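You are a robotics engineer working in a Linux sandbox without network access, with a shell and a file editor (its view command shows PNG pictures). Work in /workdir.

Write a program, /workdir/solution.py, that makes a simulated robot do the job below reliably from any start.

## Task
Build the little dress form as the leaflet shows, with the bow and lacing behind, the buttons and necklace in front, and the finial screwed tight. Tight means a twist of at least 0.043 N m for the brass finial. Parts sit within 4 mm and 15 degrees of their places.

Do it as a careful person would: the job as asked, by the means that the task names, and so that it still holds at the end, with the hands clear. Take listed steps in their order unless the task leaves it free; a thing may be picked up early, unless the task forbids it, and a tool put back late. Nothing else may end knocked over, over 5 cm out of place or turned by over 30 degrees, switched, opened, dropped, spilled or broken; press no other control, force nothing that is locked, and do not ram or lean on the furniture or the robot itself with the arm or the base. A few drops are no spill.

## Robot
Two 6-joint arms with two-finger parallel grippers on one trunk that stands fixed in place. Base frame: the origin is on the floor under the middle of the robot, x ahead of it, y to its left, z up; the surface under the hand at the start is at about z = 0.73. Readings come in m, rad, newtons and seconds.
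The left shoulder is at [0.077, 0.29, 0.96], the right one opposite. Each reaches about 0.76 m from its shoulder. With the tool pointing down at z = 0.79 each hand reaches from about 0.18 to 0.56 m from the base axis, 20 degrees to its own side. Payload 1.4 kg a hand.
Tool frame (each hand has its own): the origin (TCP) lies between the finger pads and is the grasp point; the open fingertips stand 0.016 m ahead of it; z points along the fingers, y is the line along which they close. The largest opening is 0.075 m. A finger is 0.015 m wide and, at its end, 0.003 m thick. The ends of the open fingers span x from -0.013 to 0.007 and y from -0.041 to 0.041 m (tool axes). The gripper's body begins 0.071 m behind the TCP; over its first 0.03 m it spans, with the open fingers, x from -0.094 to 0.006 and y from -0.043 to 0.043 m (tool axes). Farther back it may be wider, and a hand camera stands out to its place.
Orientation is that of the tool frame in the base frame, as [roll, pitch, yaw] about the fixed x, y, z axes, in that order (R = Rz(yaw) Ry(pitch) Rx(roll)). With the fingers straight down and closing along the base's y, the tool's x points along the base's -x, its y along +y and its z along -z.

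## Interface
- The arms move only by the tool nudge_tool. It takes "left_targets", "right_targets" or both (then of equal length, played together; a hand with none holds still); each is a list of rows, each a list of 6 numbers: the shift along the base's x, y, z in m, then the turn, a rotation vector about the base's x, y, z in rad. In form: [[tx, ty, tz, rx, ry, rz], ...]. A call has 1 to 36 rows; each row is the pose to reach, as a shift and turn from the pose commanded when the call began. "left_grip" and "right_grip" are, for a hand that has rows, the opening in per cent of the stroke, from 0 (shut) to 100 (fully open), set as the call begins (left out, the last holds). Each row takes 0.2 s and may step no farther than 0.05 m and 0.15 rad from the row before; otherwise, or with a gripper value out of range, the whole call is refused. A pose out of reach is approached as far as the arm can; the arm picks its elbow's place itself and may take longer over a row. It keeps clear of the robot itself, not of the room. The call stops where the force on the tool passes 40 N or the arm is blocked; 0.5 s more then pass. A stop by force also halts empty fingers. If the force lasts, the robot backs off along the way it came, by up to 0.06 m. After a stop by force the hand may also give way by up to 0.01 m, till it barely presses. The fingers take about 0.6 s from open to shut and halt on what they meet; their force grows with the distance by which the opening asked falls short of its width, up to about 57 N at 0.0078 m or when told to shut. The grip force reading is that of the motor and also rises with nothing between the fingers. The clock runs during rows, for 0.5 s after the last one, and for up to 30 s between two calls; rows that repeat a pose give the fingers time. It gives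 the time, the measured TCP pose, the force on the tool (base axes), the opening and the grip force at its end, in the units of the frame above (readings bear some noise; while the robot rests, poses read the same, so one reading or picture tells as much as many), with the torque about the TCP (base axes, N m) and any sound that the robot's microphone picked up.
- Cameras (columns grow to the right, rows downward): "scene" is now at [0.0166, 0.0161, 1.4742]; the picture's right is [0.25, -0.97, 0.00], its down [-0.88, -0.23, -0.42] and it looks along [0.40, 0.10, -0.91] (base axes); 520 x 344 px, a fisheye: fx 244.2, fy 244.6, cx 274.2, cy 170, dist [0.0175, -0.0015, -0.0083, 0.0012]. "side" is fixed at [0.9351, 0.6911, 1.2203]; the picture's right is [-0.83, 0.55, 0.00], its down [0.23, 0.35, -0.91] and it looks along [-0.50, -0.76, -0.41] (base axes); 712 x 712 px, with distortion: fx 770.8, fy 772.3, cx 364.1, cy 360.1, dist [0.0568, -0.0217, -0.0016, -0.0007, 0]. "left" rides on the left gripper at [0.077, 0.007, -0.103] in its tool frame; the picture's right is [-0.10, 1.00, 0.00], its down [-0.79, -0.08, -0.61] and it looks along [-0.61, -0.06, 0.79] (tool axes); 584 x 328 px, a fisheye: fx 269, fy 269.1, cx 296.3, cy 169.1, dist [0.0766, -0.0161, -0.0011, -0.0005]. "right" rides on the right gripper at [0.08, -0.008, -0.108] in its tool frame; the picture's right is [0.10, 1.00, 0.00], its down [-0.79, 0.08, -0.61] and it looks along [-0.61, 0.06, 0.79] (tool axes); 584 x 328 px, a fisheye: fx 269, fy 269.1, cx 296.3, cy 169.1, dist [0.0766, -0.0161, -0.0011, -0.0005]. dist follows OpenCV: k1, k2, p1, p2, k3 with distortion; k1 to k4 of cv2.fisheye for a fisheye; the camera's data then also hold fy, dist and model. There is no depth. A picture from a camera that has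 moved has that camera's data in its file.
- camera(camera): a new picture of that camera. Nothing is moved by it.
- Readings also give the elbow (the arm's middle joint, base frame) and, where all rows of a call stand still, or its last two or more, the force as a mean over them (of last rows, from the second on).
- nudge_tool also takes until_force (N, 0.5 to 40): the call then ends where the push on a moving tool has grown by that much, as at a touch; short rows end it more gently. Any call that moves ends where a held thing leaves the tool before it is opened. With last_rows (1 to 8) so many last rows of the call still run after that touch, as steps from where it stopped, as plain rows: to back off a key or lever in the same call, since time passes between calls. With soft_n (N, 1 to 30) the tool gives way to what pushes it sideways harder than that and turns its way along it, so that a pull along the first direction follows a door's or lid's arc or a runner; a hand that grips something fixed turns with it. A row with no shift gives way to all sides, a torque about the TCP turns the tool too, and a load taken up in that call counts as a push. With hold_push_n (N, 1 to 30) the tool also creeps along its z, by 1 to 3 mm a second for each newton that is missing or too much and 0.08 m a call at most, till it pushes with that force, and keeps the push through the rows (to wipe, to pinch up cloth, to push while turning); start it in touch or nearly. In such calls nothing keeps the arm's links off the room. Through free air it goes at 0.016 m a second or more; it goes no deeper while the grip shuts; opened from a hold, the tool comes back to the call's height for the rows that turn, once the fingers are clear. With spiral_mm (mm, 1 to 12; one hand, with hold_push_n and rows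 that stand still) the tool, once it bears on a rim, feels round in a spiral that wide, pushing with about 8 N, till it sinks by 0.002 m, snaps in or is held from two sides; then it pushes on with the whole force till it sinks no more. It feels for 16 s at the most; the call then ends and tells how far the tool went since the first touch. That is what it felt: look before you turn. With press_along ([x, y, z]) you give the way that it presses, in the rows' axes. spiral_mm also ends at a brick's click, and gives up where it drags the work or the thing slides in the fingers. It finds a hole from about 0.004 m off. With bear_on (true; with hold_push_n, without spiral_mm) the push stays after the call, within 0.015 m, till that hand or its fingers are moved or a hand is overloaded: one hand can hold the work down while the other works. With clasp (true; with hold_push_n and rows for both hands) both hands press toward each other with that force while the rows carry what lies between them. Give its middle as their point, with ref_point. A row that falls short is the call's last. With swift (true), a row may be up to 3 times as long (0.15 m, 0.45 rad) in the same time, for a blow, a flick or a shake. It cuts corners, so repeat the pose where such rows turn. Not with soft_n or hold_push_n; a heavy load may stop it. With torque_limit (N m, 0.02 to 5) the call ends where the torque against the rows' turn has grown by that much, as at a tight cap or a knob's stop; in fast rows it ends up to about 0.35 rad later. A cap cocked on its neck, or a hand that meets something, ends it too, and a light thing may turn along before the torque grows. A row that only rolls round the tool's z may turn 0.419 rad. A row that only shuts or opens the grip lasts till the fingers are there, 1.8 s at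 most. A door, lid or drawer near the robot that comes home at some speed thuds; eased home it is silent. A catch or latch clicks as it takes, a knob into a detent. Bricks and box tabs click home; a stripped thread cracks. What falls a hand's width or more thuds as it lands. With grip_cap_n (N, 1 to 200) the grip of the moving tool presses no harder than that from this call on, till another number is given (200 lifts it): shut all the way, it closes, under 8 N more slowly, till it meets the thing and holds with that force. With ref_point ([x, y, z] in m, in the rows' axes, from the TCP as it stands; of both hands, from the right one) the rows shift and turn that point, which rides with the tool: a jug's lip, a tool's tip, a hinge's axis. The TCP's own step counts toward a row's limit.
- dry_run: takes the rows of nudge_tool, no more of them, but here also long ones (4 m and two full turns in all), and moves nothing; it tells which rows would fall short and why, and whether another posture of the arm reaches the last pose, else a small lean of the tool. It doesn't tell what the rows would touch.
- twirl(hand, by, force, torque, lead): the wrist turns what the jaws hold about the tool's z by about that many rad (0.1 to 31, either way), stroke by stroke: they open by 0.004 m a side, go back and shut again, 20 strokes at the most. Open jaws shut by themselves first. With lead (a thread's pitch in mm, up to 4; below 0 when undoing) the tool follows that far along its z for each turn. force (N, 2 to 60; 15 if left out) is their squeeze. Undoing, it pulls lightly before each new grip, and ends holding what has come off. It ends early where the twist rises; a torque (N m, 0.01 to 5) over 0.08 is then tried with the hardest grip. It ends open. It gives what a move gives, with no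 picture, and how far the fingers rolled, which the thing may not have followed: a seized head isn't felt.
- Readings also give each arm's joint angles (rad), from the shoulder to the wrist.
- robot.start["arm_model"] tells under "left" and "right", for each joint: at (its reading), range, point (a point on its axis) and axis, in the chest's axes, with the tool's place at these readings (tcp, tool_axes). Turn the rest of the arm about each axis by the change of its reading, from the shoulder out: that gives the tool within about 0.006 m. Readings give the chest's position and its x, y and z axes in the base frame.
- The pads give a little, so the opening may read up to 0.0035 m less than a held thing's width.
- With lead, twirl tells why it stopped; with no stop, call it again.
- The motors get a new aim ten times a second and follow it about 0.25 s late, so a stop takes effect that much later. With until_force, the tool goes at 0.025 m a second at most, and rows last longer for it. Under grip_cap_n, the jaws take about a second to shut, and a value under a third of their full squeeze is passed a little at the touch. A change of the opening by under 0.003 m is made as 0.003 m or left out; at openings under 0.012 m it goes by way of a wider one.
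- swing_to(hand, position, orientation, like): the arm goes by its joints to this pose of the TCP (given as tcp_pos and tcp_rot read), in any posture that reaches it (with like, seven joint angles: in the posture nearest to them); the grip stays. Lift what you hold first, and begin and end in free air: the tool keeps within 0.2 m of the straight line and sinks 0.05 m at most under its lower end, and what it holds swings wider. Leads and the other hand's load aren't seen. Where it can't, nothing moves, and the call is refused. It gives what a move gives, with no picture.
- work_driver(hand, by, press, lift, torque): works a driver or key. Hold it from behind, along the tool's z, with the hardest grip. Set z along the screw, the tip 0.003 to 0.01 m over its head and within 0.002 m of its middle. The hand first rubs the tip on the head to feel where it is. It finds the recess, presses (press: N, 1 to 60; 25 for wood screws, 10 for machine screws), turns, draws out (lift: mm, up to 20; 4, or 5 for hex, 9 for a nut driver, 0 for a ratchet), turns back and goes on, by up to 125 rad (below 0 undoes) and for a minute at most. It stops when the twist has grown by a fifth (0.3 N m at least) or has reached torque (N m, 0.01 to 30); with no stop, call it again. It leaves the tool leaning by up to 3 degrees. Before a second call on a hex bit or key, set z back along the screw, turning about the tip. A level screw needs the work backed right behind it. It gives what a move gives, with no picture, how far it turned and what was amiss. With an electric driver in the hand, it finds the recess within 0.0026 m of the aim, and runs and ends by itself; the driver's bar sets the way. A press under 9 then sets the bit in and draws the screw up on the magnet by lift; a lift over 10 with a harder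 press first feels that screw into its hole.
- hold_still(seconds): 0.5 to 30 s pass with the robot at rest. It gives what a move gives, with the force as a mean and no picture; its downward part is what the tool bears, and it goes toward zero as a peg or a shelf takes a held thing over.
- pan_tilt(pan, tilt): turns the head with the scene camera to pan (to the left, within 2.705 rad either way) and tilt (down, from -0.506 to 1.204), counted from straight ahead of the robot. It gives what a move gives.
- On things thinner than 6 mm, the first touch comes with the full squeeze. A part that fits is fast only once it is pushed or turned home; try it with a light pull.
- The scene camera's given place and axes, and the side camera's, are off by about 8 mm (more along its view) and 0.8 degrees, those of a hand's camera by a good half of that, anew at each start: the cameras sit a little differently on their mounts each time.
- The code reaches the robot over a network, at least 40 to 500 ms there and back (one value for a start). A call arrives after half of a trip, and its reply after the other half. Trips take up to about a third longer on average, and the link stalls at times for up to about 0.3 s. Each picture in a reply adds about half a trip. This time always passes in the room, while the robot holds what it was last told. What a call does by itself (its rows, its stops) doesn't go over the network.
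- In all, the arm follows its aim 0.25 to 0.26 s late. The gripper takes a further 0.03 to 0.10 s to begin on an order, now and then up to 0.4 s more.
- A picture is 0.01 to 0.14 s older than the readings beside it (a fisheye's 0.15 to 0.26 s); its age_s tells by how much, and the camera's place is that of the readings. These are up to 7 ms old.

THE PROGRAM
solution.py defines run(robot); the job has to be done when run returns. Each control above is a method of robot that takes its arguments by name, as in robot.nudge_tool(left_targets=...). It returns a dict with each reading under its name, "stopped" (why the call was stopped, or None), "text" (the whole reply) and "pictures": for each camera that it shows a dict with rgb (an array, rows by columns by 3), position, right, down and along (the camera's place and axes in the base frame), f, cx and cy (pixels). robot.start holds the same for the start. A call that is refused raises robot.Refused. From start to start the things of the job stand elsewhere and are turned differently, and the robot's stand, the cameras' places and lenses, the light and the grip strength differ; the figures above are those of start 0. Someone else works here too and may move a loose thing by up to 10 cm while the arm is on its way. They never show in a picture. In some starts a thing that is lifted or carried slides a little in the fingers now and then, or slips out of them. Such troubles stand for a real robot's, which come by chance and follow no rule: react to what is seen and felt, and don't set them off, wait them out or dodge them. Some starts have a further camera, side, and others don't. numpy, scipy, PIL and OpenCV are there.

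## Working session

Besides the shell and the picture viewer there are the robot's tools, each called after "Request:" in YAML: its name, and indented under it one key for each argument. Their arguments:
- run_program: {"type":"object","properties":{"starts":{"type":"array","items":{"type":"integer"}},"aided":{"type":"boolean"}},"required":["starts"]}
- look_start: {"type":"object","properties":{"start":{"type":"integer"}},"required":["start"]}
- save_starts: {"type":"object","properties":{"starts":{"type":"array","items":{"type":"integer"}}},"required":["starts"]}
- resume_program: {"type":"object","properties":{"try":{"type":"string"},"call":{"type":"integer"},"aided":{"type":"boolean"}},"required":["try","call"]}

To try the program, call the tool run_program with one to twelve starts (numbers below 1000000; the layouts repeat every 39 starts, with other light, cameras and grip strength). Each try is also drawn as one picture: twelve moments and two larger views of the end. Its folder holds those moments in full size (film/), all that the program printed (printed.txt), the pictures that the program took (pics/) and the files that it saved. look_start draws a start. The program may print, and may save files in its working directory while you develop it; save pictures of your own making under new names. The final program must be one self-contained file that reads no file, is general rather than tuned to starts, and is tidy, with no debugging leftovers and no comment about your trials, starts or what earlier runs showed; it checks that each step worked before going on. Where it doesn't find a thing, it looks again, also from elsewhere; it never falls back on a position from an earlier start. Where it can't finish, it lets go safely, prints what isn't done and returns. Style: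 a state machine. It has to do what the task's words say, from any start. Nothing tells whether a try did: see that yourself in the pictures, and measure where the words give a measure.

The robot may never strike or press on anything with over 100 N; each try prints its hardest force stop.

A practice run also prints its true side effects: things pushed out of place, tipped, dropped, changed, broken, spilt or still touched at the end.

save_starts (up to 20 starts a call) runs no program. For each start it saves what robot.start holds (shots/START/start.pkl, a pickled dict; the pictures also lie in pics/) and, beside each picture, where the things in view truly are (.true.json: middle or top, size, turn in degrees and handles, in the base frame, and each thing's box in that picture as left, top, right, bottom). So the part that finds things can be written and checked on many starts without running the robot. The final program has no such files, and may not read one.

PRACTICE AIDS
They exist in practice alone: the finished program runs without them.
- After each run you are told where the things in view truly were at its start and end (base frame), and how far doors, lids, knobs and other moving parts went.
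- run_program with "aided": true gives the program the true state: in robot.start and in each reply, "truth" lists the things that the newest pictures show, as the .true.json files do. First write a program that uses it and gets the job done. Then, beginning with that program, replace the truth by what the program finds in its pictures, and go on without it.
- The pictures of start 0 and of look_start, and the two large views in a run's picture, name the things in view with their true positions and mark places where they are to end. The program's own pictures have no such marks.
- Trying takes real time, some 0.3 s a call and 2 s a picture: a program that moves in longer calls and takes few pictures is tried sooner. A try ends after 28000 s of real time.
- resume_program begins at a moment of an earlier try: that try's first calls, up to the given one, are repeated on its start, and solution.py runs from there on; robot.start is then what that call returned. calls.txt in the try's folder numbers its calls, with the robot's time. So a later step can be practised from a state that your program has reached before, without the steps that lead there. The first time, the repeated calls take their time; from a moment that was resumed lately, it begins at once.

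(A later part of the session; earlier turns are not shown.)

Request:
run_program:
  starts: [157,158,162,163,179,180]
  aided: false

```text
start 157: the program ran to its end; ended at 896 s after 558 calls; force stops 0; side effects: none; picture: runs/037_start157/film.png
truly, at the start (base frame, m): cast foot middle [0.42, -0.05, 0.752], turned -90.0 degrees; turned column middle [0.337, -0.096, 0.759], turned -5.0 degrees; large skirt hoop middle [0.49, 0.145, 0.755], turned -75.0 degrees; middle skirt hoop middle [0.54, -0.28, 0.755], turned 168.0 degrees; small skirt hoop middle [0.355, 0.1, 0.755], turned -60.0 degrees; hip block middle [0.347, -0.161, 0.758], turned 135.0 degrees; corset block middle [0.532, -0.004, 0.76], turned -115.0 degrees; bust block middle [0.36, 0.275, 0.761], turned 175.0 degrees; neck piece middle [0.538, -0.153, 0.752], turned 31.0 degrees; brass finial middle [0.265, 0.0, 0.739], turned -34.0 degrees; teal project board middle [0.45, -0.05, 0.734], turned -90.0 degrees
truly, at the end (base frame, m): cast foot middle [0.42, -0.05, 0.752], turned -90.0 degrees; turned column middle [0.42, -0.05, 0.775], turned -94.0 degrees; large skirt hoop middle [0.419, -0.05, 0.801], turned 176.0 degrees; middle skirt hoop middle [0.419, -0.05, 0.823], turned 179.0 degrees; small skirt hoop middle [0.419, -0.051, 0.845], turned 179.0 degrees; hip block middle [0.424, -0.051, 0.87], turned -91.0 degrees; corset block middle [0.416, -0.051, 0.9], turned -92.0 degrees; bust block middle [0.416, -0.051, 0.933], turned -91.0 degrees; neck piece middle [0.42, -0.052, 0.958], turned -4.0 degrees; brass finial middle [0.42, -0.052, 0.973], turned 168.0 degrees
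Setback: the finial isn't where it was expected.
The dress form is built.

start 158: the program ran to its end; ended at 884 s after 548 calls; force stops 0; side effects: none; picture: runs/037_start158/film.png
truly, at the start (base frame, m): cast foot middle [0.473, -0.045, 0.752], turned -135.0 degrees; turned column middle [0.463, 0.066, 0.759], turned -54.0 degrees; large skirt hoop middle [0.661, 0.041, 0.755], turned -120.0 degrees; middle skirt hoop middle [0.419, -0.235, 0.755], turned 97.0 degrees; small skirt hoop middle [0.541, 0.153, 0.755], turned -99.0 degrees; hip block middle [0.301, -0.132, 0.758], turned 25.0 degrees; corset block middle [0.585, -0.093, 0.76], turned -160.0 degrees; bust block middle [0.681, 0.248, 0.761], turned 167.0 degrees; neck piece middle [0.511, -0.162, 0.752], turned -125.0 degrees; brass finial middle [0.433, 0.02, 0.748], turned 156.0 degrees; teal project board middle [0.494, -0.067, 0.734], turned -135.0 degrees; dress form leaflet middle [0.686, -0.262, 0.863], turned -135.0 degrees
truly, at the end (base frame, m): cast foot middle [0.473, -0.045, 0.752], turned -136.0 degrees; turned column middle [0.473, -0.045, 0.775], turned -51.0 degrees; large skirt hoop middle [0.473, -0.046, 0.801], turned -140.0 degrees; middle skirt hoop middle [0.473, -0.045, 0.823], turned 130.0 degrees; small skirt hoop middle [0.473, -0.045, 0.845], turned -140.0 degrees; hip block middle [0.477, -0.048, 0.87], turned -138.0 degrees; corset block middle [0.472, -0.042, 0.9], turned -137.0 degrees; bust block middle [0.471, -0.042, 0.933], turned -134.0 degrees; neck piece middle [0.474, -0.045, 0.958], turned -136.0 degrees; brass finial middle [0.474, -0.045, 0.973], turned 41.0 degrees
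The dress form is built.

start 162: the program ran to its end; ended at 1034 s after 382 calls; force stops 0; side effects: none; picture: runs/037_start162/film.png
truly, at the start (base frame, m): cast foot middle [0.509, -0.085, 0.752], turned -135.0 degrees; turned column middle [0.36, -0.071, 0.759], turned 1.0 degrees; large skirt hoop middle [0.697, 0.003, 0.755], turned -120.0 degrees; middle skirt hoop middle [0.459, -0.286, 0.755], turned -35.0 degrees; small skirt hoop middle [0.602, 0.14, 0.755], turned 101.0 degrees; hip block middle [0.337, -0.172, 0.758], turned 25.0 degrees; corset block middle [0.423, -0.144, 0.76], turned 70.0 degrees; bust block middle [0.44, -0.016, 0.761], turned 73.0 degrees; neck piece middle [0.536, -0.232, 0.752], turned 40.0 degrees; brass finial middle [0.452, 0.075, 0.739], turned 35.0 degrees; teal project board middle [0.53, -0.106, 0.734], turned -135.0 degrees; dress form leaflet middle [0.721, -0.297, 0.863], turned -135.0 degrees
truly, at the end (base frame, m): cast foot middle [0.509, -0.085, 0.752], turned -135.0 degrees; turned column middle [0.509, -0.085, 0.775], turned -135.0 degrees; large skirt hoop middle [0.779, 0.024, 0.755], turned -120.0 degrees; middle skirt hoop middle [0.459, -0.286, 0.755], turned -35.0 degrees; small skirt hoop middle [0.602, 0.14, 0.755], turned 101.0 degrees; hip block middle [0.337, -0.172, 0.758], turned 25.0 degrees; corset block middle [0.423, -0.179, 0.76], turned 157.0 degrees; bust block middle [0.35, -0.381, 0.761], turned 157.0 degrees; neck piece middle [0.536, -0.232, 0.752], turned 40.0 degrees; brass finial middle [0.498, 0.036, 0.75], turned 154.0 degrees
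Setback: the large hoop isn't where it was expected.
Setback: the large hoop is out of reach as it seems to lie.
Setback: the large hoop is out of reach as it seems to lie.
Setback: the large hoop is out of reach as it seems to lie.
Setback: the large hoop is out of reach as it seems to lie.
Setback: the large hoop is out of reach as it seems to lie.
Setback: the large hoop is out of reach as it seems to lie.
Setback: the large hoop is out of reach as it seems to lie.
Setback: the large hoop is out of reach as it seems to lie.
Setback: the large hoop is out of reach as it seems to lie.
Setback: the large hoop is out of reach as it seems to lie.
Setback: the large hoop is out of reach as it seems to lie.
Setback: the large hoop is out of reach as it seems to lie.
Setback: the large hoop is out of reach as it seems to lie.
Setback: the large hoop is out of reach as it seems to lie.
Setback: the large hoop is out of reach as it seems to lie.
Setback: the large hoop is out of reach as it seems to lie.
Setback: the large hoop is out of reach as it seems to lie.
Setback: the large hoop is out of reach as it seems to lie.
Setback: the large hoop is out of reach as it seems to lie.
Setback: the large hoop is out of reach as it seems to lie.
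Setback: the large hoop is out of reach as it seems to lie.
Setback: the large hoop is out of reach as it seems to lie.
Setback: the large hoop is out of reach as it seems to lie.
Setback: the large hoop is out of reach as it seems to lie.
Setback: the large hoop is out of reach as it seems to lie.
Not done: the large hoop isn't fitted; the middle hoop isn't fitted; the small hoop isn't fitted; the hip isn't fitted; the corset isn't fitted; the bust isn't fitted; the neck isn't fitted; the finial isn't fitted.

start 163: the program ran to its end; ended at 1003 s after 744 calls; force stops 0; side effects: none; picture: runs/037_start163/film.png
truly, at the start (base frame, m): cast foot middle [0.438, -0.156, 0.752], turned -135.0 degrees; turned column middle [0.351, -0.026, 0.751], turned 27.0 degrees; large skirt hoop middle [0.626, -0.067, 0.755], turned -120.0 degrees; middle skirt hoop middle [0.351, -0.282, 0.755], turned 130.0 degrees; small skirt hoop middle [0.45, 0.03, 0.755], turned -153.0 degrees; hip block middle [0.287, -0.091, 0.754], turned 56.0 degrees; corset block middle [0.55, -0.202, 0.76], turned -160.0 degrees; bust block middle [0.544, 0.106, 0.761], turned 86.0 degrees; neck piece middle [0.477, -0.272, 0.752], turned -125.0 degrees; brass finial middle [0.387, -0.055, 0.748], turned -138.0 degrees; teal project board middle [0.46, -0.177, 0.734], turned -135.0 degrees; dress form leaflet middle [0.65, -0.368, 0.863], turned -135.0 degrees
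truly, at the end (base frame, m): cast foot middle [0.439, -0.156, 0.752], turned -136.0 degrees; turned column middle [0.439, -0.156, 0.775], turned 129.0 degrees; large skirt hoop middle [0.439, -0.156, 0.801], turned -48.0 degrees; middle skirt hoop middle [0.439, -0.156, 0.823], turned -136.0 degrees; small skirt hoop middle [0.439, -0.156, 0.845], turned -135.0 degrees; hip block middle [0.443, -0.159, 0.87], turned -135.0 degrees; corset block middle [0.438, -0.154, 0.9], turned -134.0 degrees; bust block middle [0.437, -0.154, 0.933], turned -132.0 degrees; neck piece middle [0.44, -0.156, 0.958], turned -135.0 degrees; brass finial middle [0.44, -0.156, 0.973], turned 62.0 degrees; teal project board middle [0.46, -0.177, 0.734], turned -135.0 degrees
Setback: the column doesn't go on.
Setback: the column doesn't go on.
Setback: the column doesn't go on.
Setback: the column doesn't go on.
Setback: the column doesn't go on.
Setback: the column doesn't go on.
Setback: the right arm stopped: stopped in row 5 (right hand): the held thing left the tool; the commanded pose is now the measured one.
The dress form is built.

start 179: the program ran to its end; ended at 739 s after 540 calls; force stops 0; side effects: none; picture: runs/037_start179/film.png
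truly, at the start (base frame, m): cast foot middle [0.403, -0.12, 0.752], turned -135.0 degrees; turned column middle [0.24, -0.218, 0.759], turned -172.0 degrees; large skirt hoop middle [0.59, -0.032, 0.755], turned -120.0 degrees; middle skirt hoop middle [0.334, -0.354, 0.755], turned -154.0 degrees; small skirt hoop middle [0.463, 0.032, 0.755], turned -105.0 degrees; hip block middle [0.279, -0.03, 0.755], turned -160.0 degrees; corset block middle [0.515, -0.167, 0.76], turned -160.0 degrees; bust block middle [0.54, 0.151, 0.761], turned -128.0 degrees; neck piece middle [0.384, -0.21, 0.752], turned -177.0 degrees; brass finial middle [0.383, 0.082, 0.739], turned -18.0 degrees; teal project board middle [0.424, -0.142, 0.734], turned -135.0 degrees; dress form leaflet middle [0.615, -0.332, 0.863], turned -135.0 degrees
truly, at the end (base frame, m): cast foot middle [0.403, -0.12, 0.752], turned -135.0 degrees; turned column middle [0.403, -0.12, 0.775], turned 44.0 degrees; large skirt hoop middle [0.402, -0.12, 0.801], turned 134.0 degrees; middle skirt hoop middle [0.402, -0.12, 0.823], turned 137.0 degrees; small skirt hoop middle [0.402, -0.12, 0.845], turned -131.0 degrees; hip block middle [0.406, -0.124, 0.87], turned -135.0 degrees; corset block middle [0.4, -0.118, 0.9], turned -136.0 degrees; bust block middle [0.399, -0.118, 0.933], turned -132.0 degrees; neck piece middle [0.402, -0.121, 0.958], turned 135.0 degrees; brass finial middle [0.402, -0.121, 0.973], turned -100.0 degrees; teal project board middle [0.424, -0.141, 0.734], turned -135.0 degrees
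The dress form is built.

start 180: the program ran to its end; ended at 946 s after 638 calls; force stops 0; side effects: none; picture: runs/037_start180/film.png
truly, at the start (base frame, m): cast foot middle [0.438, -0.014, 0.752], turned -135.0 degrees; turned column middle [0.332, 0.002, 0.759], turned -63.0 degrees; large skirt hoop middle [0.626, 0.074, 0.755], turned -120.0 degrees; middle skirt hoop middle [0.376, -0.185, 0.755], turned -33.0 degrees; small skirt hoop middle [0.499, 0.138, 0.755], turned -105.0 degrees; hip block middle [0.359, 0.075, 0.758], turned 104.0 degrees; corset block middle [0.551, -0.061, 0.76], turned -160.0 degrees; bust block middle [0.66, 0.223, 0.761], turned 51.0 degrees; neck piece middle [0.371, -0.054, 0.752], turned -146.0 degrees; brass finial middle [0.409, 0.185, 0.739], turned -33.0 degrees; teal project board middle [0.46, -0.035, 0.734], turned -135.0 degrees; dress form leaflet middle [0.66, -0.229, 0.863], turned -134.0 degrees
truly, at the end (base frame, m): cast foot middle [0.438, -0.014, 0.752], turned -135.0 degrees; turned column middle [0.438, -0.014, 0.775], turned -138.0 degrees; large skirt hoop middle [0.438, -0.014, 0.801], turned -140.0 degrees; middle skirt hoop middle [0.438, -0.014, 0.823], turned -50.0 degrees; small skirt hoop middle [0.438, -0.015, 0.845], turned -137.0 degrees; hip block middle [0.441, -0.018, 0.87], turned -135.0 degrees; corset block middle [0.436, -0.013, 0.9], turned -135.0 degrees; bust block middle [0.435, -0.013, 0.933], turned -133.0 degrees; neck piece middle [0.438, -0.016, 0.958], turned 135.0 degrees; brass finial middle [0.438, -0.016, 0.973], turned 15.0 degrees
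Setback: the bust isn't where it was expected.
The dress form is built.
```

```bash
cd /workdir; grep -n "STATE\|found" runs/037_start162/notes.txt | cut -c1-150 | sed -n '1,42p'; echo; n=$(grep -n "fetch column" runs/037_start163/notes.txt | head -1 | cut -d: -f1); sed -n "$((n)),$((n+215))p" runs/037_start163/notes.txt | grep -v "look\|travel\|watch" | cut -c1-110
```

```text
1:[0 t0 c1] STATE find_board 
6:[7 t11 c1] STATE survey 
19:[28 t53 c18] found foo:0.89 col:0.71 lar:0.67 mid:0.67 sma:0.66 hip:0.63 cor:0.68 bus:0.72 nec:0.75 fin:0.53
20:[28 t53 c19] STATE decide 
21:[28 t53 c24] STATE fetch finial left ease 0.26 tilt 32 skew -30 spot [ 242.8 -207.1] lean 90
32:[38 t91 c25] STATE stage 
42:[47 t109 c26] STATE decide 
43:[47 t109 c26] STATE fetch finial right ease 0.23 tilt -29 skew 30 spot [503.8  37.5] lean 21
55:[58 t130 c27] STATE stage 
64:[66 t144 c28] STATE decide 
65:[66 t144 c29] STATE fetch bust right ease 1.00 tilt 30 skew 0 spot [ 351.8 -384.1] lean 0
77:[77 t159 c30] STATE stage 
86:[85 t175 c31] STATE decide 
87:[85 t175 c32] STATE fetch corset right ease 1.00 tilt 30 skew 0 spot [ 424.4 -179.6] lean 0
97:[94 t191 c33] STATE stage 
106:[102 t204 c34] STATE decide 
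107:[102 t204 c35] STATE fetch column right ease 1.00 tilt 30 skew 0 seat
117:[111 t217 c36] STATE fit 
135:[127 t243 c38] STATE decide 
136:[127 t243 c39] STATE fetch large hoop right ease 0.03 tilt 56 skew -20 seat
140:[130 t255 c39] STATE recover the large hoop isn't where it was expected @confirm:2094 < pick:2192 < fetch:2737 < g:2880
143:[132 t263 c39] STATE decide 
144:[132 t263 c39] STATE search 
150:[141 t286 c42] found lar:0.70
151:[141 t286 c43] STATE decide 
152:[141 t286 c45] STATE recover the large hoop is out of reach as it seems to lie @decide:2732 < g:2880
154:[142 t296 c45] STATE decide 
155:[142 t296 c45] STATE search 
161:[151 t316 c47] found lar:0.68
162:[151 t316 c48] STATE decide 
163:[151 t316 c50] STATE recover the large hoop is out of reach as it seems to lie @decide:2732 < g:2880
165:[152 t326 c50] STATE decide 
166:[152 t326 c50] STATE search 
172:[161 t346 c52] found lar:0.70
173:[161 t346 c52] STATE decide 
174:[161 t346 c54] STATE recover the large hoop is out of reach as it seems to lie @decide:2732 < g:2880
176:[162 t355 c54] STATE decide 
177:[162 t355 c54] STATE search 
183:[171 t377 c57] found lar:0.67
184:[171 t377 c58] STATE decide 
185:[171 t377 c60] STATE recover the large hoop is out of reach as it seems to lie @decide:2732 < g:2880
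187:[172 t387 c60] STATE decide 

[72 t110 c24] STATE fetch column right ease 1.00 tilt 30 skew -0 seat
[76 t125 c24] glide r miss [-0.4  2.6  0.7] [ 0.1 -0.3  0.3]
[78 t127 c25] glide r miss [0.2 1.7 1.5] [-0.  -0.1  0.2]
[80 t128 c25] glide r miss [-2.4 -0.6 -1.7] [-0.1  0.2 -0.1]
[82 t129 c25] glide r miss [1.2 0.4 0.9] [ 0.  -0.1 -0.3]
[84 t130 c25] glide r miss [-1.3 -0.5 -0.8] [-0.1  0.1 -0. ]
[85 t131 c25] grip r 0 -> 8.0
[86 t133 c25] glide r miss [-0.7 -0.5 -1.1] [-0.   0.1  0. ]
[87 t133 c25] STATE fit 
[92 t146 c26] glide r miss [ 0.2  0.6 -0.4] [ 0.1  0.1 -0.4]
[95 t147 c26] glide r miss [-0.8 -0.8 -0.5] [-0.2  0.3 -0.1]
[98 t149 c26] glide r miss [-0.5  0.2 -0.6] [-0.2  0.   0. ]
[101 t151 c27] glide r miss [ 0.5 -0.1  2.7] [-0.  -0.   0.3]
[102 t152 c27] glide r miss [ 0.3 -0.4  2.1] [-0.1  0.   0.3]
[103 t153 c27] glide r miss [ 0.3 -1.6  6. ] [-0.5 -0.3  0.3]
[103 t153 c27] STATE recover the column doesn't go on @lower:2355 < fit:2363 < fit:2761 < g:2880
[104 t155 c27] glide r miss [-0.7  0.5 -2.6] [-0.   0.1  0.1]
[105 t160 c27] STATE decide 
[105 t160 c27] STATE fit 
[110 t170 c28] glide r miss [-1.2 -0.1 -0.9] [ 0.2  0.1 -0.2]
[113 t172 c28] glide r miss [-0.  -0.1 -0.7] [-0.1 -0.  -0.1]
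[116 t174 c28] glide r miss [0.1 0.1 1.7] [-0.1  0.2  0. ]
[117 t175 c28] glide r miss [0.2 0.6 5.1] [0.1 0.1 0.1]
[117 t175 c28] STATE recover the column doesn't go on @lower:2355 < fit:2363 < fit:2761 < g:2880
[118 t177 c28] glide r miss [-0.1 -0.  -1.4] [-0.   0.1  0. ]
[119 t182 c28] STATE decide 
[119 t182 c28] STATE fit 
[124 t192 c29] glide r miss [ 0.9  1.2 -1.3] [-0.   0.2 -0.1]
[127 t194 c29] glide r miss [-0.8 -0.5 -1.7] [-0.1  0.   0. ]
[130 t195 c30] glide r miss [0.1 0.1 0.3] [ 0.1 -0.3 -0. ]
[133 t197 c30] glide r miss [0.6 0.6 2.7] [-0.  -0.2 -0. ]
[134 t198 c30] glide r miss [0.5 0.2 2.6] [-0.1 -0.2 -0. ]
[134 t198 c30] STATE recover the column doesn't go on @lower:2355 < fit:2362 < fit:2761 < g:2880
[135 t200 c30] glide r miss [-0.4  0.1 -2. ] [-0.1  0.3  0. ]
[136 t205 c30] STATE decide 
[136 t205 c30] STATE put_aside 
[136 t205 c31] STATE stage 
[139 t210 c32] glide r miss [ 0.3 -0.9  0.6] [-0.3 -0.  -0. ]
[141 t212 c32] glide r miss [ 0.4 -0.4  2. ] [-0.2  0.1 -0.1]
[142 t213 c32] grip r 28 -> 28.0
[143 t214 c32] glide r miss [ 0.3  0.4 -0.4] [ 0.2  0.  -0. ]
[144 t214 c32] STATE decide 
[144 t214 c32] STATE fetch column left ease 1.00 tilt 30 skew 0 seat
[148 t226 c33] glide l miss [ 0.  -0.2  1.9] [-0.1  0.2 -0.2]
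[150 t227 c33] glide l miss [ 0.3 -0.2  1.5] [ 0.1  0.3 -0.2]
[152 t229 c33] glide l miss [0.8 0.1 1.5] [0.  0.2 0.2]
[154 t230 c34] glide l miss [-0.3 -0.3 -2.5] [-0.1 -0.  -0.2]
[156 t231 c34] glide l miss [ 0.6  0.2 -0.5] [-0.1 -0.2  0.1]
[157 t232 c34] grip l 0 -> 8.0
[158 t234 c34] glide l miss [ 0.4  0.3 -0.6] [0.  0.  0.1]
[159 t234 c34] STATE fit 
[164 t242 c35] glide l miss [-0.   0.1  1.1] [ 0.4 -0.1  0.3]
[167 t244 c35] glide l miss [-0.6 -0.3  2.3] [-0.  0. -0.]
[168 t245 c35] glide l miss [-1.1 -0.2  1.2] [-0.1  0.2 -0.1]
[169 t247 c35] glide l miss [-1.1 -0.1  5.3] [-0.1  0.1 -0.1]
[169 t247 c35] STATE recover the column doesn't go on @lower:2355 < fit:2363 < fit:2761 < g:2880
[170 t249 c35] glide l miss [-0.7  2.5 -5.9] [0.4 0.2 0. ]
[171 t253 c35] STATE decide 
[171 t253 c35] STATE fit 
[176 t260 c36] glide l miss [-0.3  1.6 -1.5] [ 0.2  0.1 -0.2]
[179 t261 c36] glide l miss [ 1.  -1.   0.2] [ 0.2 -0.2 -0.1]
[182 t263 c36] glide l miss [-0.2  0.4 -2.8] [ 0.3 -0.1 -0.2]
[185 t264 c37] glide l miss [-0.8  0.9 -2. ] [0.1 0.1 0.1]
[188 t266 c37] glide l miss [-0.1 -0.2  2.9] [-0.4 -0.2  0.2]
[189 t267 c37] glide l miss [ 0.3 -0.   2.3] [-0.1 -0.   0.1]
[190 t268 c37] glide l miss [0.1 0.2 6. ] [-0.1 -0.1  0.1]
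[190 t268 c37] STATE recover the column doesn't go on @lower:2355 < fit:2363 < fit:2761 < g:2880
[191 t270 c37] glide l miss [ 0.5 -0.3 -3.5] [-0.   0.1 -0. ]
[192 t274 c37] STATE decide 
[192 t274 c37] STATE fit 
[197 t282 c38] glide l miss [ 0.1  0.7 -0.9] [-0.   0.1  0. ]
[200 t284 c38] glide l miss [-0.3 -0.6  2.6] [ 0.2  0.2 -0.1]
[201 t285 c38] glide l miss [-0.4  0.4  0.5] [-0.  -0.  -0.1]
[202 t286 c38] glide l miss [-0.1  0.3  5.1] [-0.1  0.  -0.1]
[202 t286 c38] STATE recover the column doesn't go on @lower:2355 < fit:2363 < fit:2761 < g:2880
[203 t288 c38] glide l miss [ 0.1 -0.3 -2.9] [-0.   0.1 -0. ]
[204 t292 c38] STATE decide 
[204 t292 c38] STATE put_aside 
[204 t292 c39] STATE stage 
[207 t297 c39] glide l miss [-0.6  1.1  0.9] [-0.4 -0.   0.1]
[209 t298 c39] glide l miss [-1.1 -0.1 -0.6] [-0.1 -0.  -0.2]
[210 t300 c39] grip l 28 -> 28.0
[211 t301 c40] glide l miss [-0.1 -0.4 -2.8] [ 0.1 -0.1 -0. ]
[212 t301 c40] STATE decide 
[212 t301 c40] STATE fetch column right ease 0.49 tilt 10 skew -0 seat
[216 t314 c41] glide r miss [0.  0.6 0.3] [ 0.1 -0.1 -0.2]
[218 t315 c41] glide r miss [-0.1 -0.2  0.4] [ 0.1 -0.1  0.1]
[220 t316 c41] grip r 0 -> 8.0
[221 t318 c41] glide r miss [ 0.2  0.3 -0.7] [ 0.1 -0.1  0.1]
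[222 t318 c41] STATE fit 
[227 t328 c42] glide r miss [ 0.  -0.4 -0.7] [-0.1  0.2  0. ]
[230 t330 c42] glide r miss [1.3 0.1 2.4] [ 0.1 -0.3  0. ]
[231 t331 c42] glide r miss [ 0.5  0.  -0.4] [-0.1  0.1  0.1]
[232 t332 c42] glide r miss [0.2 0.5 2.3] [-0.1 -0.2  0.1]
[233 t333 c42] glide r miss [0.4 0.3 0.8] [-0.1 -0.2  0. ]
[234 t335 c42] grip r 28 -> 28.0
[235 t336 c42] glide r miss [-1.2 -0.1 -4. ] [ 0.   0.  -0.2]
[237 t336 c42] STATE decide 
[237 t336 c43] STATE fetch large hoop right ease 0.67 tilt 40 skew 0 seat
[240 t342 c43] glide r miss [-0.1 -0.9 -2.5] [ 0.1  0.1 -0.1]
[242 t344 c43] glide r miss [-0.7 -0.4 -0.5] [-0.   0.3 -0. ]
[244 t345 c44] grip r 0 -> 8.0
[245 t347 c44] STATE recover the right arm stopped: stopped in row 5 (right hand): the held thing left the too
[246 t349 c44] glide l miss [ 0.5  0.3 -1.6] [0.1 0.1 0.1]
[247 t350 c44] grip r 30 -> 30.1
[248 t352 c44] glide r miss [1.4 0.5 4. ] [ 0.1 -0.2 -0. ]
[250 t361 c44] STATE decide 
```

```bash
cd /workdir && sed -n 1,72p src/20_kinematics.py; cat src/32_tables.py; sed -n 1,132p src/30_shapes.py | grep -n "def with_cage" -A28
```

```text
# ---------------------------------------------------------------------------------------
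# The arms' kinematics and bulk.
# ---------------------------------------------------------------------------------------

SIDE = {"left": 1, "right": -1}
OTHER = {"left": "right", "right": "left"}
JOINTS_READ = [0, 1, 3, 4, 5, 6]
JOINT_LOW = np.array([-1.9, -1.3, 0.42, -1.536, 0.035, -2.059])
JOINT_HIGH = np.array([1.9, 2.059, 2.95, 1.536, 3.107, 2.059])
UPPER_ARM, FOREARM, FOREARM_BEND = 0.264, np.hypot(0.245, 0.06), np.arctan2(0.06, 0.245)
SHOULDER_OUT, WRIST_LINK = 0.02, 0.074
WRIST_IN_TOOL = np.array([-0.044, 0.0, -0.1663])
LINK_WEIGHTS = 9.81 * np.array([0.0, 1.47, 0.98, 0.47, 0.4, 0.7])
STROKE = 0.075

Chain = namedtuple("Chain", "tool pivots axes")


def arm_base(side):
    return np.array([0.06, 0.3 * side, 0.96])


def forward(side, q):
    """The tool's pose and each joint's pivot and axis at the joint angles q."""
    cos, sin = np.cos, np.sin
    q1, q2, q3, q4, q5, q6 = np.moveaxis(np.asarray(q, float)[..., None], -2, 0)
    out = np.concatenate([cos(q1), -side * sin(q1), 0 * q1], -1)
    across = np.concatenate([side * sin(q1), cos(q1), 0 * q1], -1)
    shoulder = arm_base(side) + SHOULDER_OUT * out
    elbow = shoulder + UPPER_ARM * (sin(q2) * out + cos(q2) * UP)
    slope = q2 + q3 - FOREARM_BEND
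    knuckle = elbow + FOREARM * (sin(slope) * out + cos(slope) * UP)
    pitch = q2 + q3 + q4
    link, hinge = sin(pitch) * out + cos(pitch) * UP, cos(pitch) * out - sin(pitch) * UP
    wrist = knuckle + WRIST_LINK * link
    z = sin(q5) * link - side * cos(q5) * across
    flank = sin(q5) * across + side * cos(q5) * link
    x, y = cos(q6) * hinge - side * sin(q6) * flank, cos(q6) * flank + side * sin(q6) * hinge
    turn = np.stack([x, y, z], -1)
    pivots = np.stack([arm_base(side) + 0 * out, shoulder, elbow, knuckle, wrist, wrist], -2)
    axes = np.stack([-side * UP + 0 * out, across, across, across, -side * hinge, -side * z], -2)
    return Chain(pose(turn, wrist - turn @ WRIST_IN_TOOL), pivots, axes)


def inverse(side, tool):
    """The joint angles that reach a tool pose; NaN where it is too far."""
    x, z = tool[..., :3, 0], tool[..., :3, 2]
    wrist = tool[..., :3, 3] + tool[..., :3, :3] @ WRIST_IN_TOOL - arm_base(side)
    out = unit(wrist * [1, 1, 0])
    across = np.cross(UP, out)
    sideways = dot(z, across)
    link = unit(z - sideways[..., None] * across)
    knuckle = wrist - WRIST_LINK * link
    reach, height = dot(knuckle, out) - SHOULDER_OUT, knuckle[..., 2]
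    fold = (reach**2 + height**2 - UPPER_ARM**2 - FOREARM**2) / (2 * UPPER_ARM * FOREARM)
    fold = np.where(abs(fold) < 1, np.arccos(np.clip(fold, -1, 1)), np.nan)
    q2 = np.arctan2(reach, height) - np.arctan2(FOREARM * np.sin(fold),
                                                UPPER_ARM + FOREARM * np.cos(fold))
    q3 = fold + FOREARM_BEND
    pitch = np.arctan2(dot(link, out), link[..., 2]) % (2 * np.pi)
    hinge = np.cross(across, link)
    roll = np.arctan2(dot(x, np.cross(z, hinge)), dot(x, hinge))
    return np.stack([-side * np.arctan2(out[..., 1], out[..., 0]), q2, q3, pitch - q2 - q3,
                     np.pi / 2 + side * np.arcsin(np.clip(sideways, -1, 1)), -side * roll], -1)


def joint_room(q):
    """How far the nearest joint is from the end of its range; below zero out of reach."""
    return np.nan_to_num(np.minimum(q - JOINT_LOW, JOINT_HIGH - q).min(-1), nan=-1.0)


def gravity_torques(chain):
PEG = (4.5, 11.0, 1.5)
PEG_RISE = PEG[1] * MM
WIRE_RADIUS = 1.4 * MM
HUB = [(0, 10.35), (22, 10.35)]
LOFTS = {
    "foot": [(0, 46.7), (5.8, 46.9), (9.7, 35), (13, 17.5), (16, 13.5)],
    "column": [(0, 12.9), (2.3, 12.9), (5.3, 11.1), (13.6, 10.7), (18.8, 13.3), (22.4, 11.2),
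               (26.8, 10.1), (29.3, 11.8), (30, 11.8)],
    "large hoop": HUB,
    "middle hoop": HUB,
    "small hoop": HUB,
    "hip": [(0, 28.2, 22.3, 2.8), (5.4, 29.1, 23.9, 3.2), (13.5, 27.3, 22.2, 2.8),
            (21.7, 22.7, 17.8, 1.1), (28, 19.1, 14.6, 0.4)],
    "corset": [(0, 18.9, 14.5, 0.3), (8.8, 16.8, 13, 1.1), (20.9, 20.3, 15.8, -0.1),
               (32, 23.8, 18.9, -2.6)],
    "bust": [(0, 23.7, 18.8, -2.2), (4.9, 24.1, 20, -3.1), (12.6, 25.5, 18.4, -1.7),
             (19.3, 27.7, 16.1, -0.4), (24.8, 28.4, 13.6, 0.3), (31.2, 17.3, 11.3, 0.3),
             (34, 9.7, 10.3, 0.1)],
    "neck": [(0, 10.6), (6.1, 9.8), (12, 10.2), (14.4, 11.4), (17.1, 11.4), (17.5, 2.8),
             (24.6, 2.9), (26, 1.9)],
    "finial": [(0, 8.5), (9.8, 8.5), (9.9, 4.6), (13.7, 7.8), (17.4, 6.6), (21.6, 1.7)],
}
CAGES = {
    "large hoop": ((65.3, 2.7), (60.3, 13.2), (68.7, 58.2, 0.6, 21.6, 6.5)),
    "middle hoop": ((54.2, 2.7), (48.7, 13.2), (57.4, 46.1, 0.6, 21.6, 6.5)),
    "small hoop": ((42.1, 2.7), (35, 13.2), (46.1, 31.2, 0.6, 21.6, 6.5)),
}
# The pad's edge and the back edge of each shut finger, from the tip on, in the tool frame.
FINGER_EDGES = {
    1: ([(5, 0.3, 16.2), (-5.5, 0.3, 17), (-17.3, 0.1, 3), (-35.3, 1.3, -16.9)],
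        [(5.8, 2.7, 15.9), (5.6, 5.4, 2), (5.7, 7.8, -11.4), (5.7, 17.2, -33.7)]),
    -1: ([(4.9, 0.3, 15.9), (-5.1, 0.3, 15.6), (-18, 0.3, 1.6), (-35.3, 1.4, -17.7)],
         [(5.8, 2.7, 16), (5.8, 5.2, 2.1), (5.9, 7.5, -11.3), (6.1, 15, -30.3)]),
}
70:    def with_cage(self, low, high, tape):
71-        """Two wire rings (radius, z), four spokes, and eight tapes (two radii, two z, width)."""
72-        angle = np.arange(128)[:, None] * np.pi / 64
73-        out = np.c_[np.cos(angle), np.sin(angle), 0 * angle]
74-        along = np.cross(UP, out)
75-        clear = abs(wrap(angle[:, 0], np.pi / 4)) > 0.07
76-        for radius, z in MM * np.array([low, high]):
77-            self._add((radius * out + z * UP)[clear], (along * radius * np.pi / 64)[clear],
78-                      UP, -UP, WIRE)
79-        for i in range(0, 128, 16):
80-            if i % 32 == 0:
81-                ends = np.outer([14, high[0] - 4], out[i]) + low[1] * UP
82-                self.with_line(ends, along[i], UP, WIRE, 3.0)
83-            ends = np.outer(tape[:2], out[i]) + np.outer(tape[2:4], UP)
84-            half = tape[4] / 2 * along[i]
85-            self.with_line(ends + half, along[i], out[i], step=3.5)
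86-            self.with_line(ends - half, -along[i], out[i], step=3.5)
87-            self.with_line([ends[1] - half, ends[1] + half], UP, out[i], step=5.0)
88-        return self
89-
90-    def contour(self, eye):
91-        """The edges that face an eye: points, normals across the view, lengths and kinds."""
92-        points, step, one, other = (self.edges[:, i:i + 3] for i in (0, 3, 6, 9))
93-        kind, view = self.edges[:, 12].astype(int), unit(eye - points)
94-        first, second = dot(one, view), dot(other, view)
95-        crease = (np.minimum(first, second) > 0.15) & (dot(one, other) < 0.6)
96-        shown = (first * second < 0) | crease
97-        normals = unit(np.cross(step, view))
98-        normals *= np.sign(dot(normals, one + other) + 1e-12)[:, None]
```

```bash
cd /workdir; ls; wc -l src/*.py; ls runs | tail -20
```

```text
__pycache__
ba0.py
ba1.py
core.py
dev
exp
fit0.py
kin0.py
kin1.py
mont.py
pics
runs
shots
solution.py
src
start0
tagged.py
tools_truth.py
vis0.py
   113 src/10_geometry.py
   118 src/20_kinematics.py
   132 src/30_shapes.py
    34 src/32_tables.py
    38 src/34_parts.py
   176 src/40_belief.py
   403 src/50_vision.py
   286 src/55_search.py
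   177 src/60_room.py
   149 src/70_rig.py
    87 src/75_views.py
   299 src/80_plans.py
   400 src/85_handling.py
   231 src/88_finial.py
   199 src/90_builder.py
  2842 total
034_start68
034_start69
035_start109
035_start111
035_start112
035_start113
035_start114
035_start116
036_start117
036_start121
036_start122
036_start127
036_start130
036_start151
037_start157
037_start158
037_start162
037_start163
037_start179
037_start180
```

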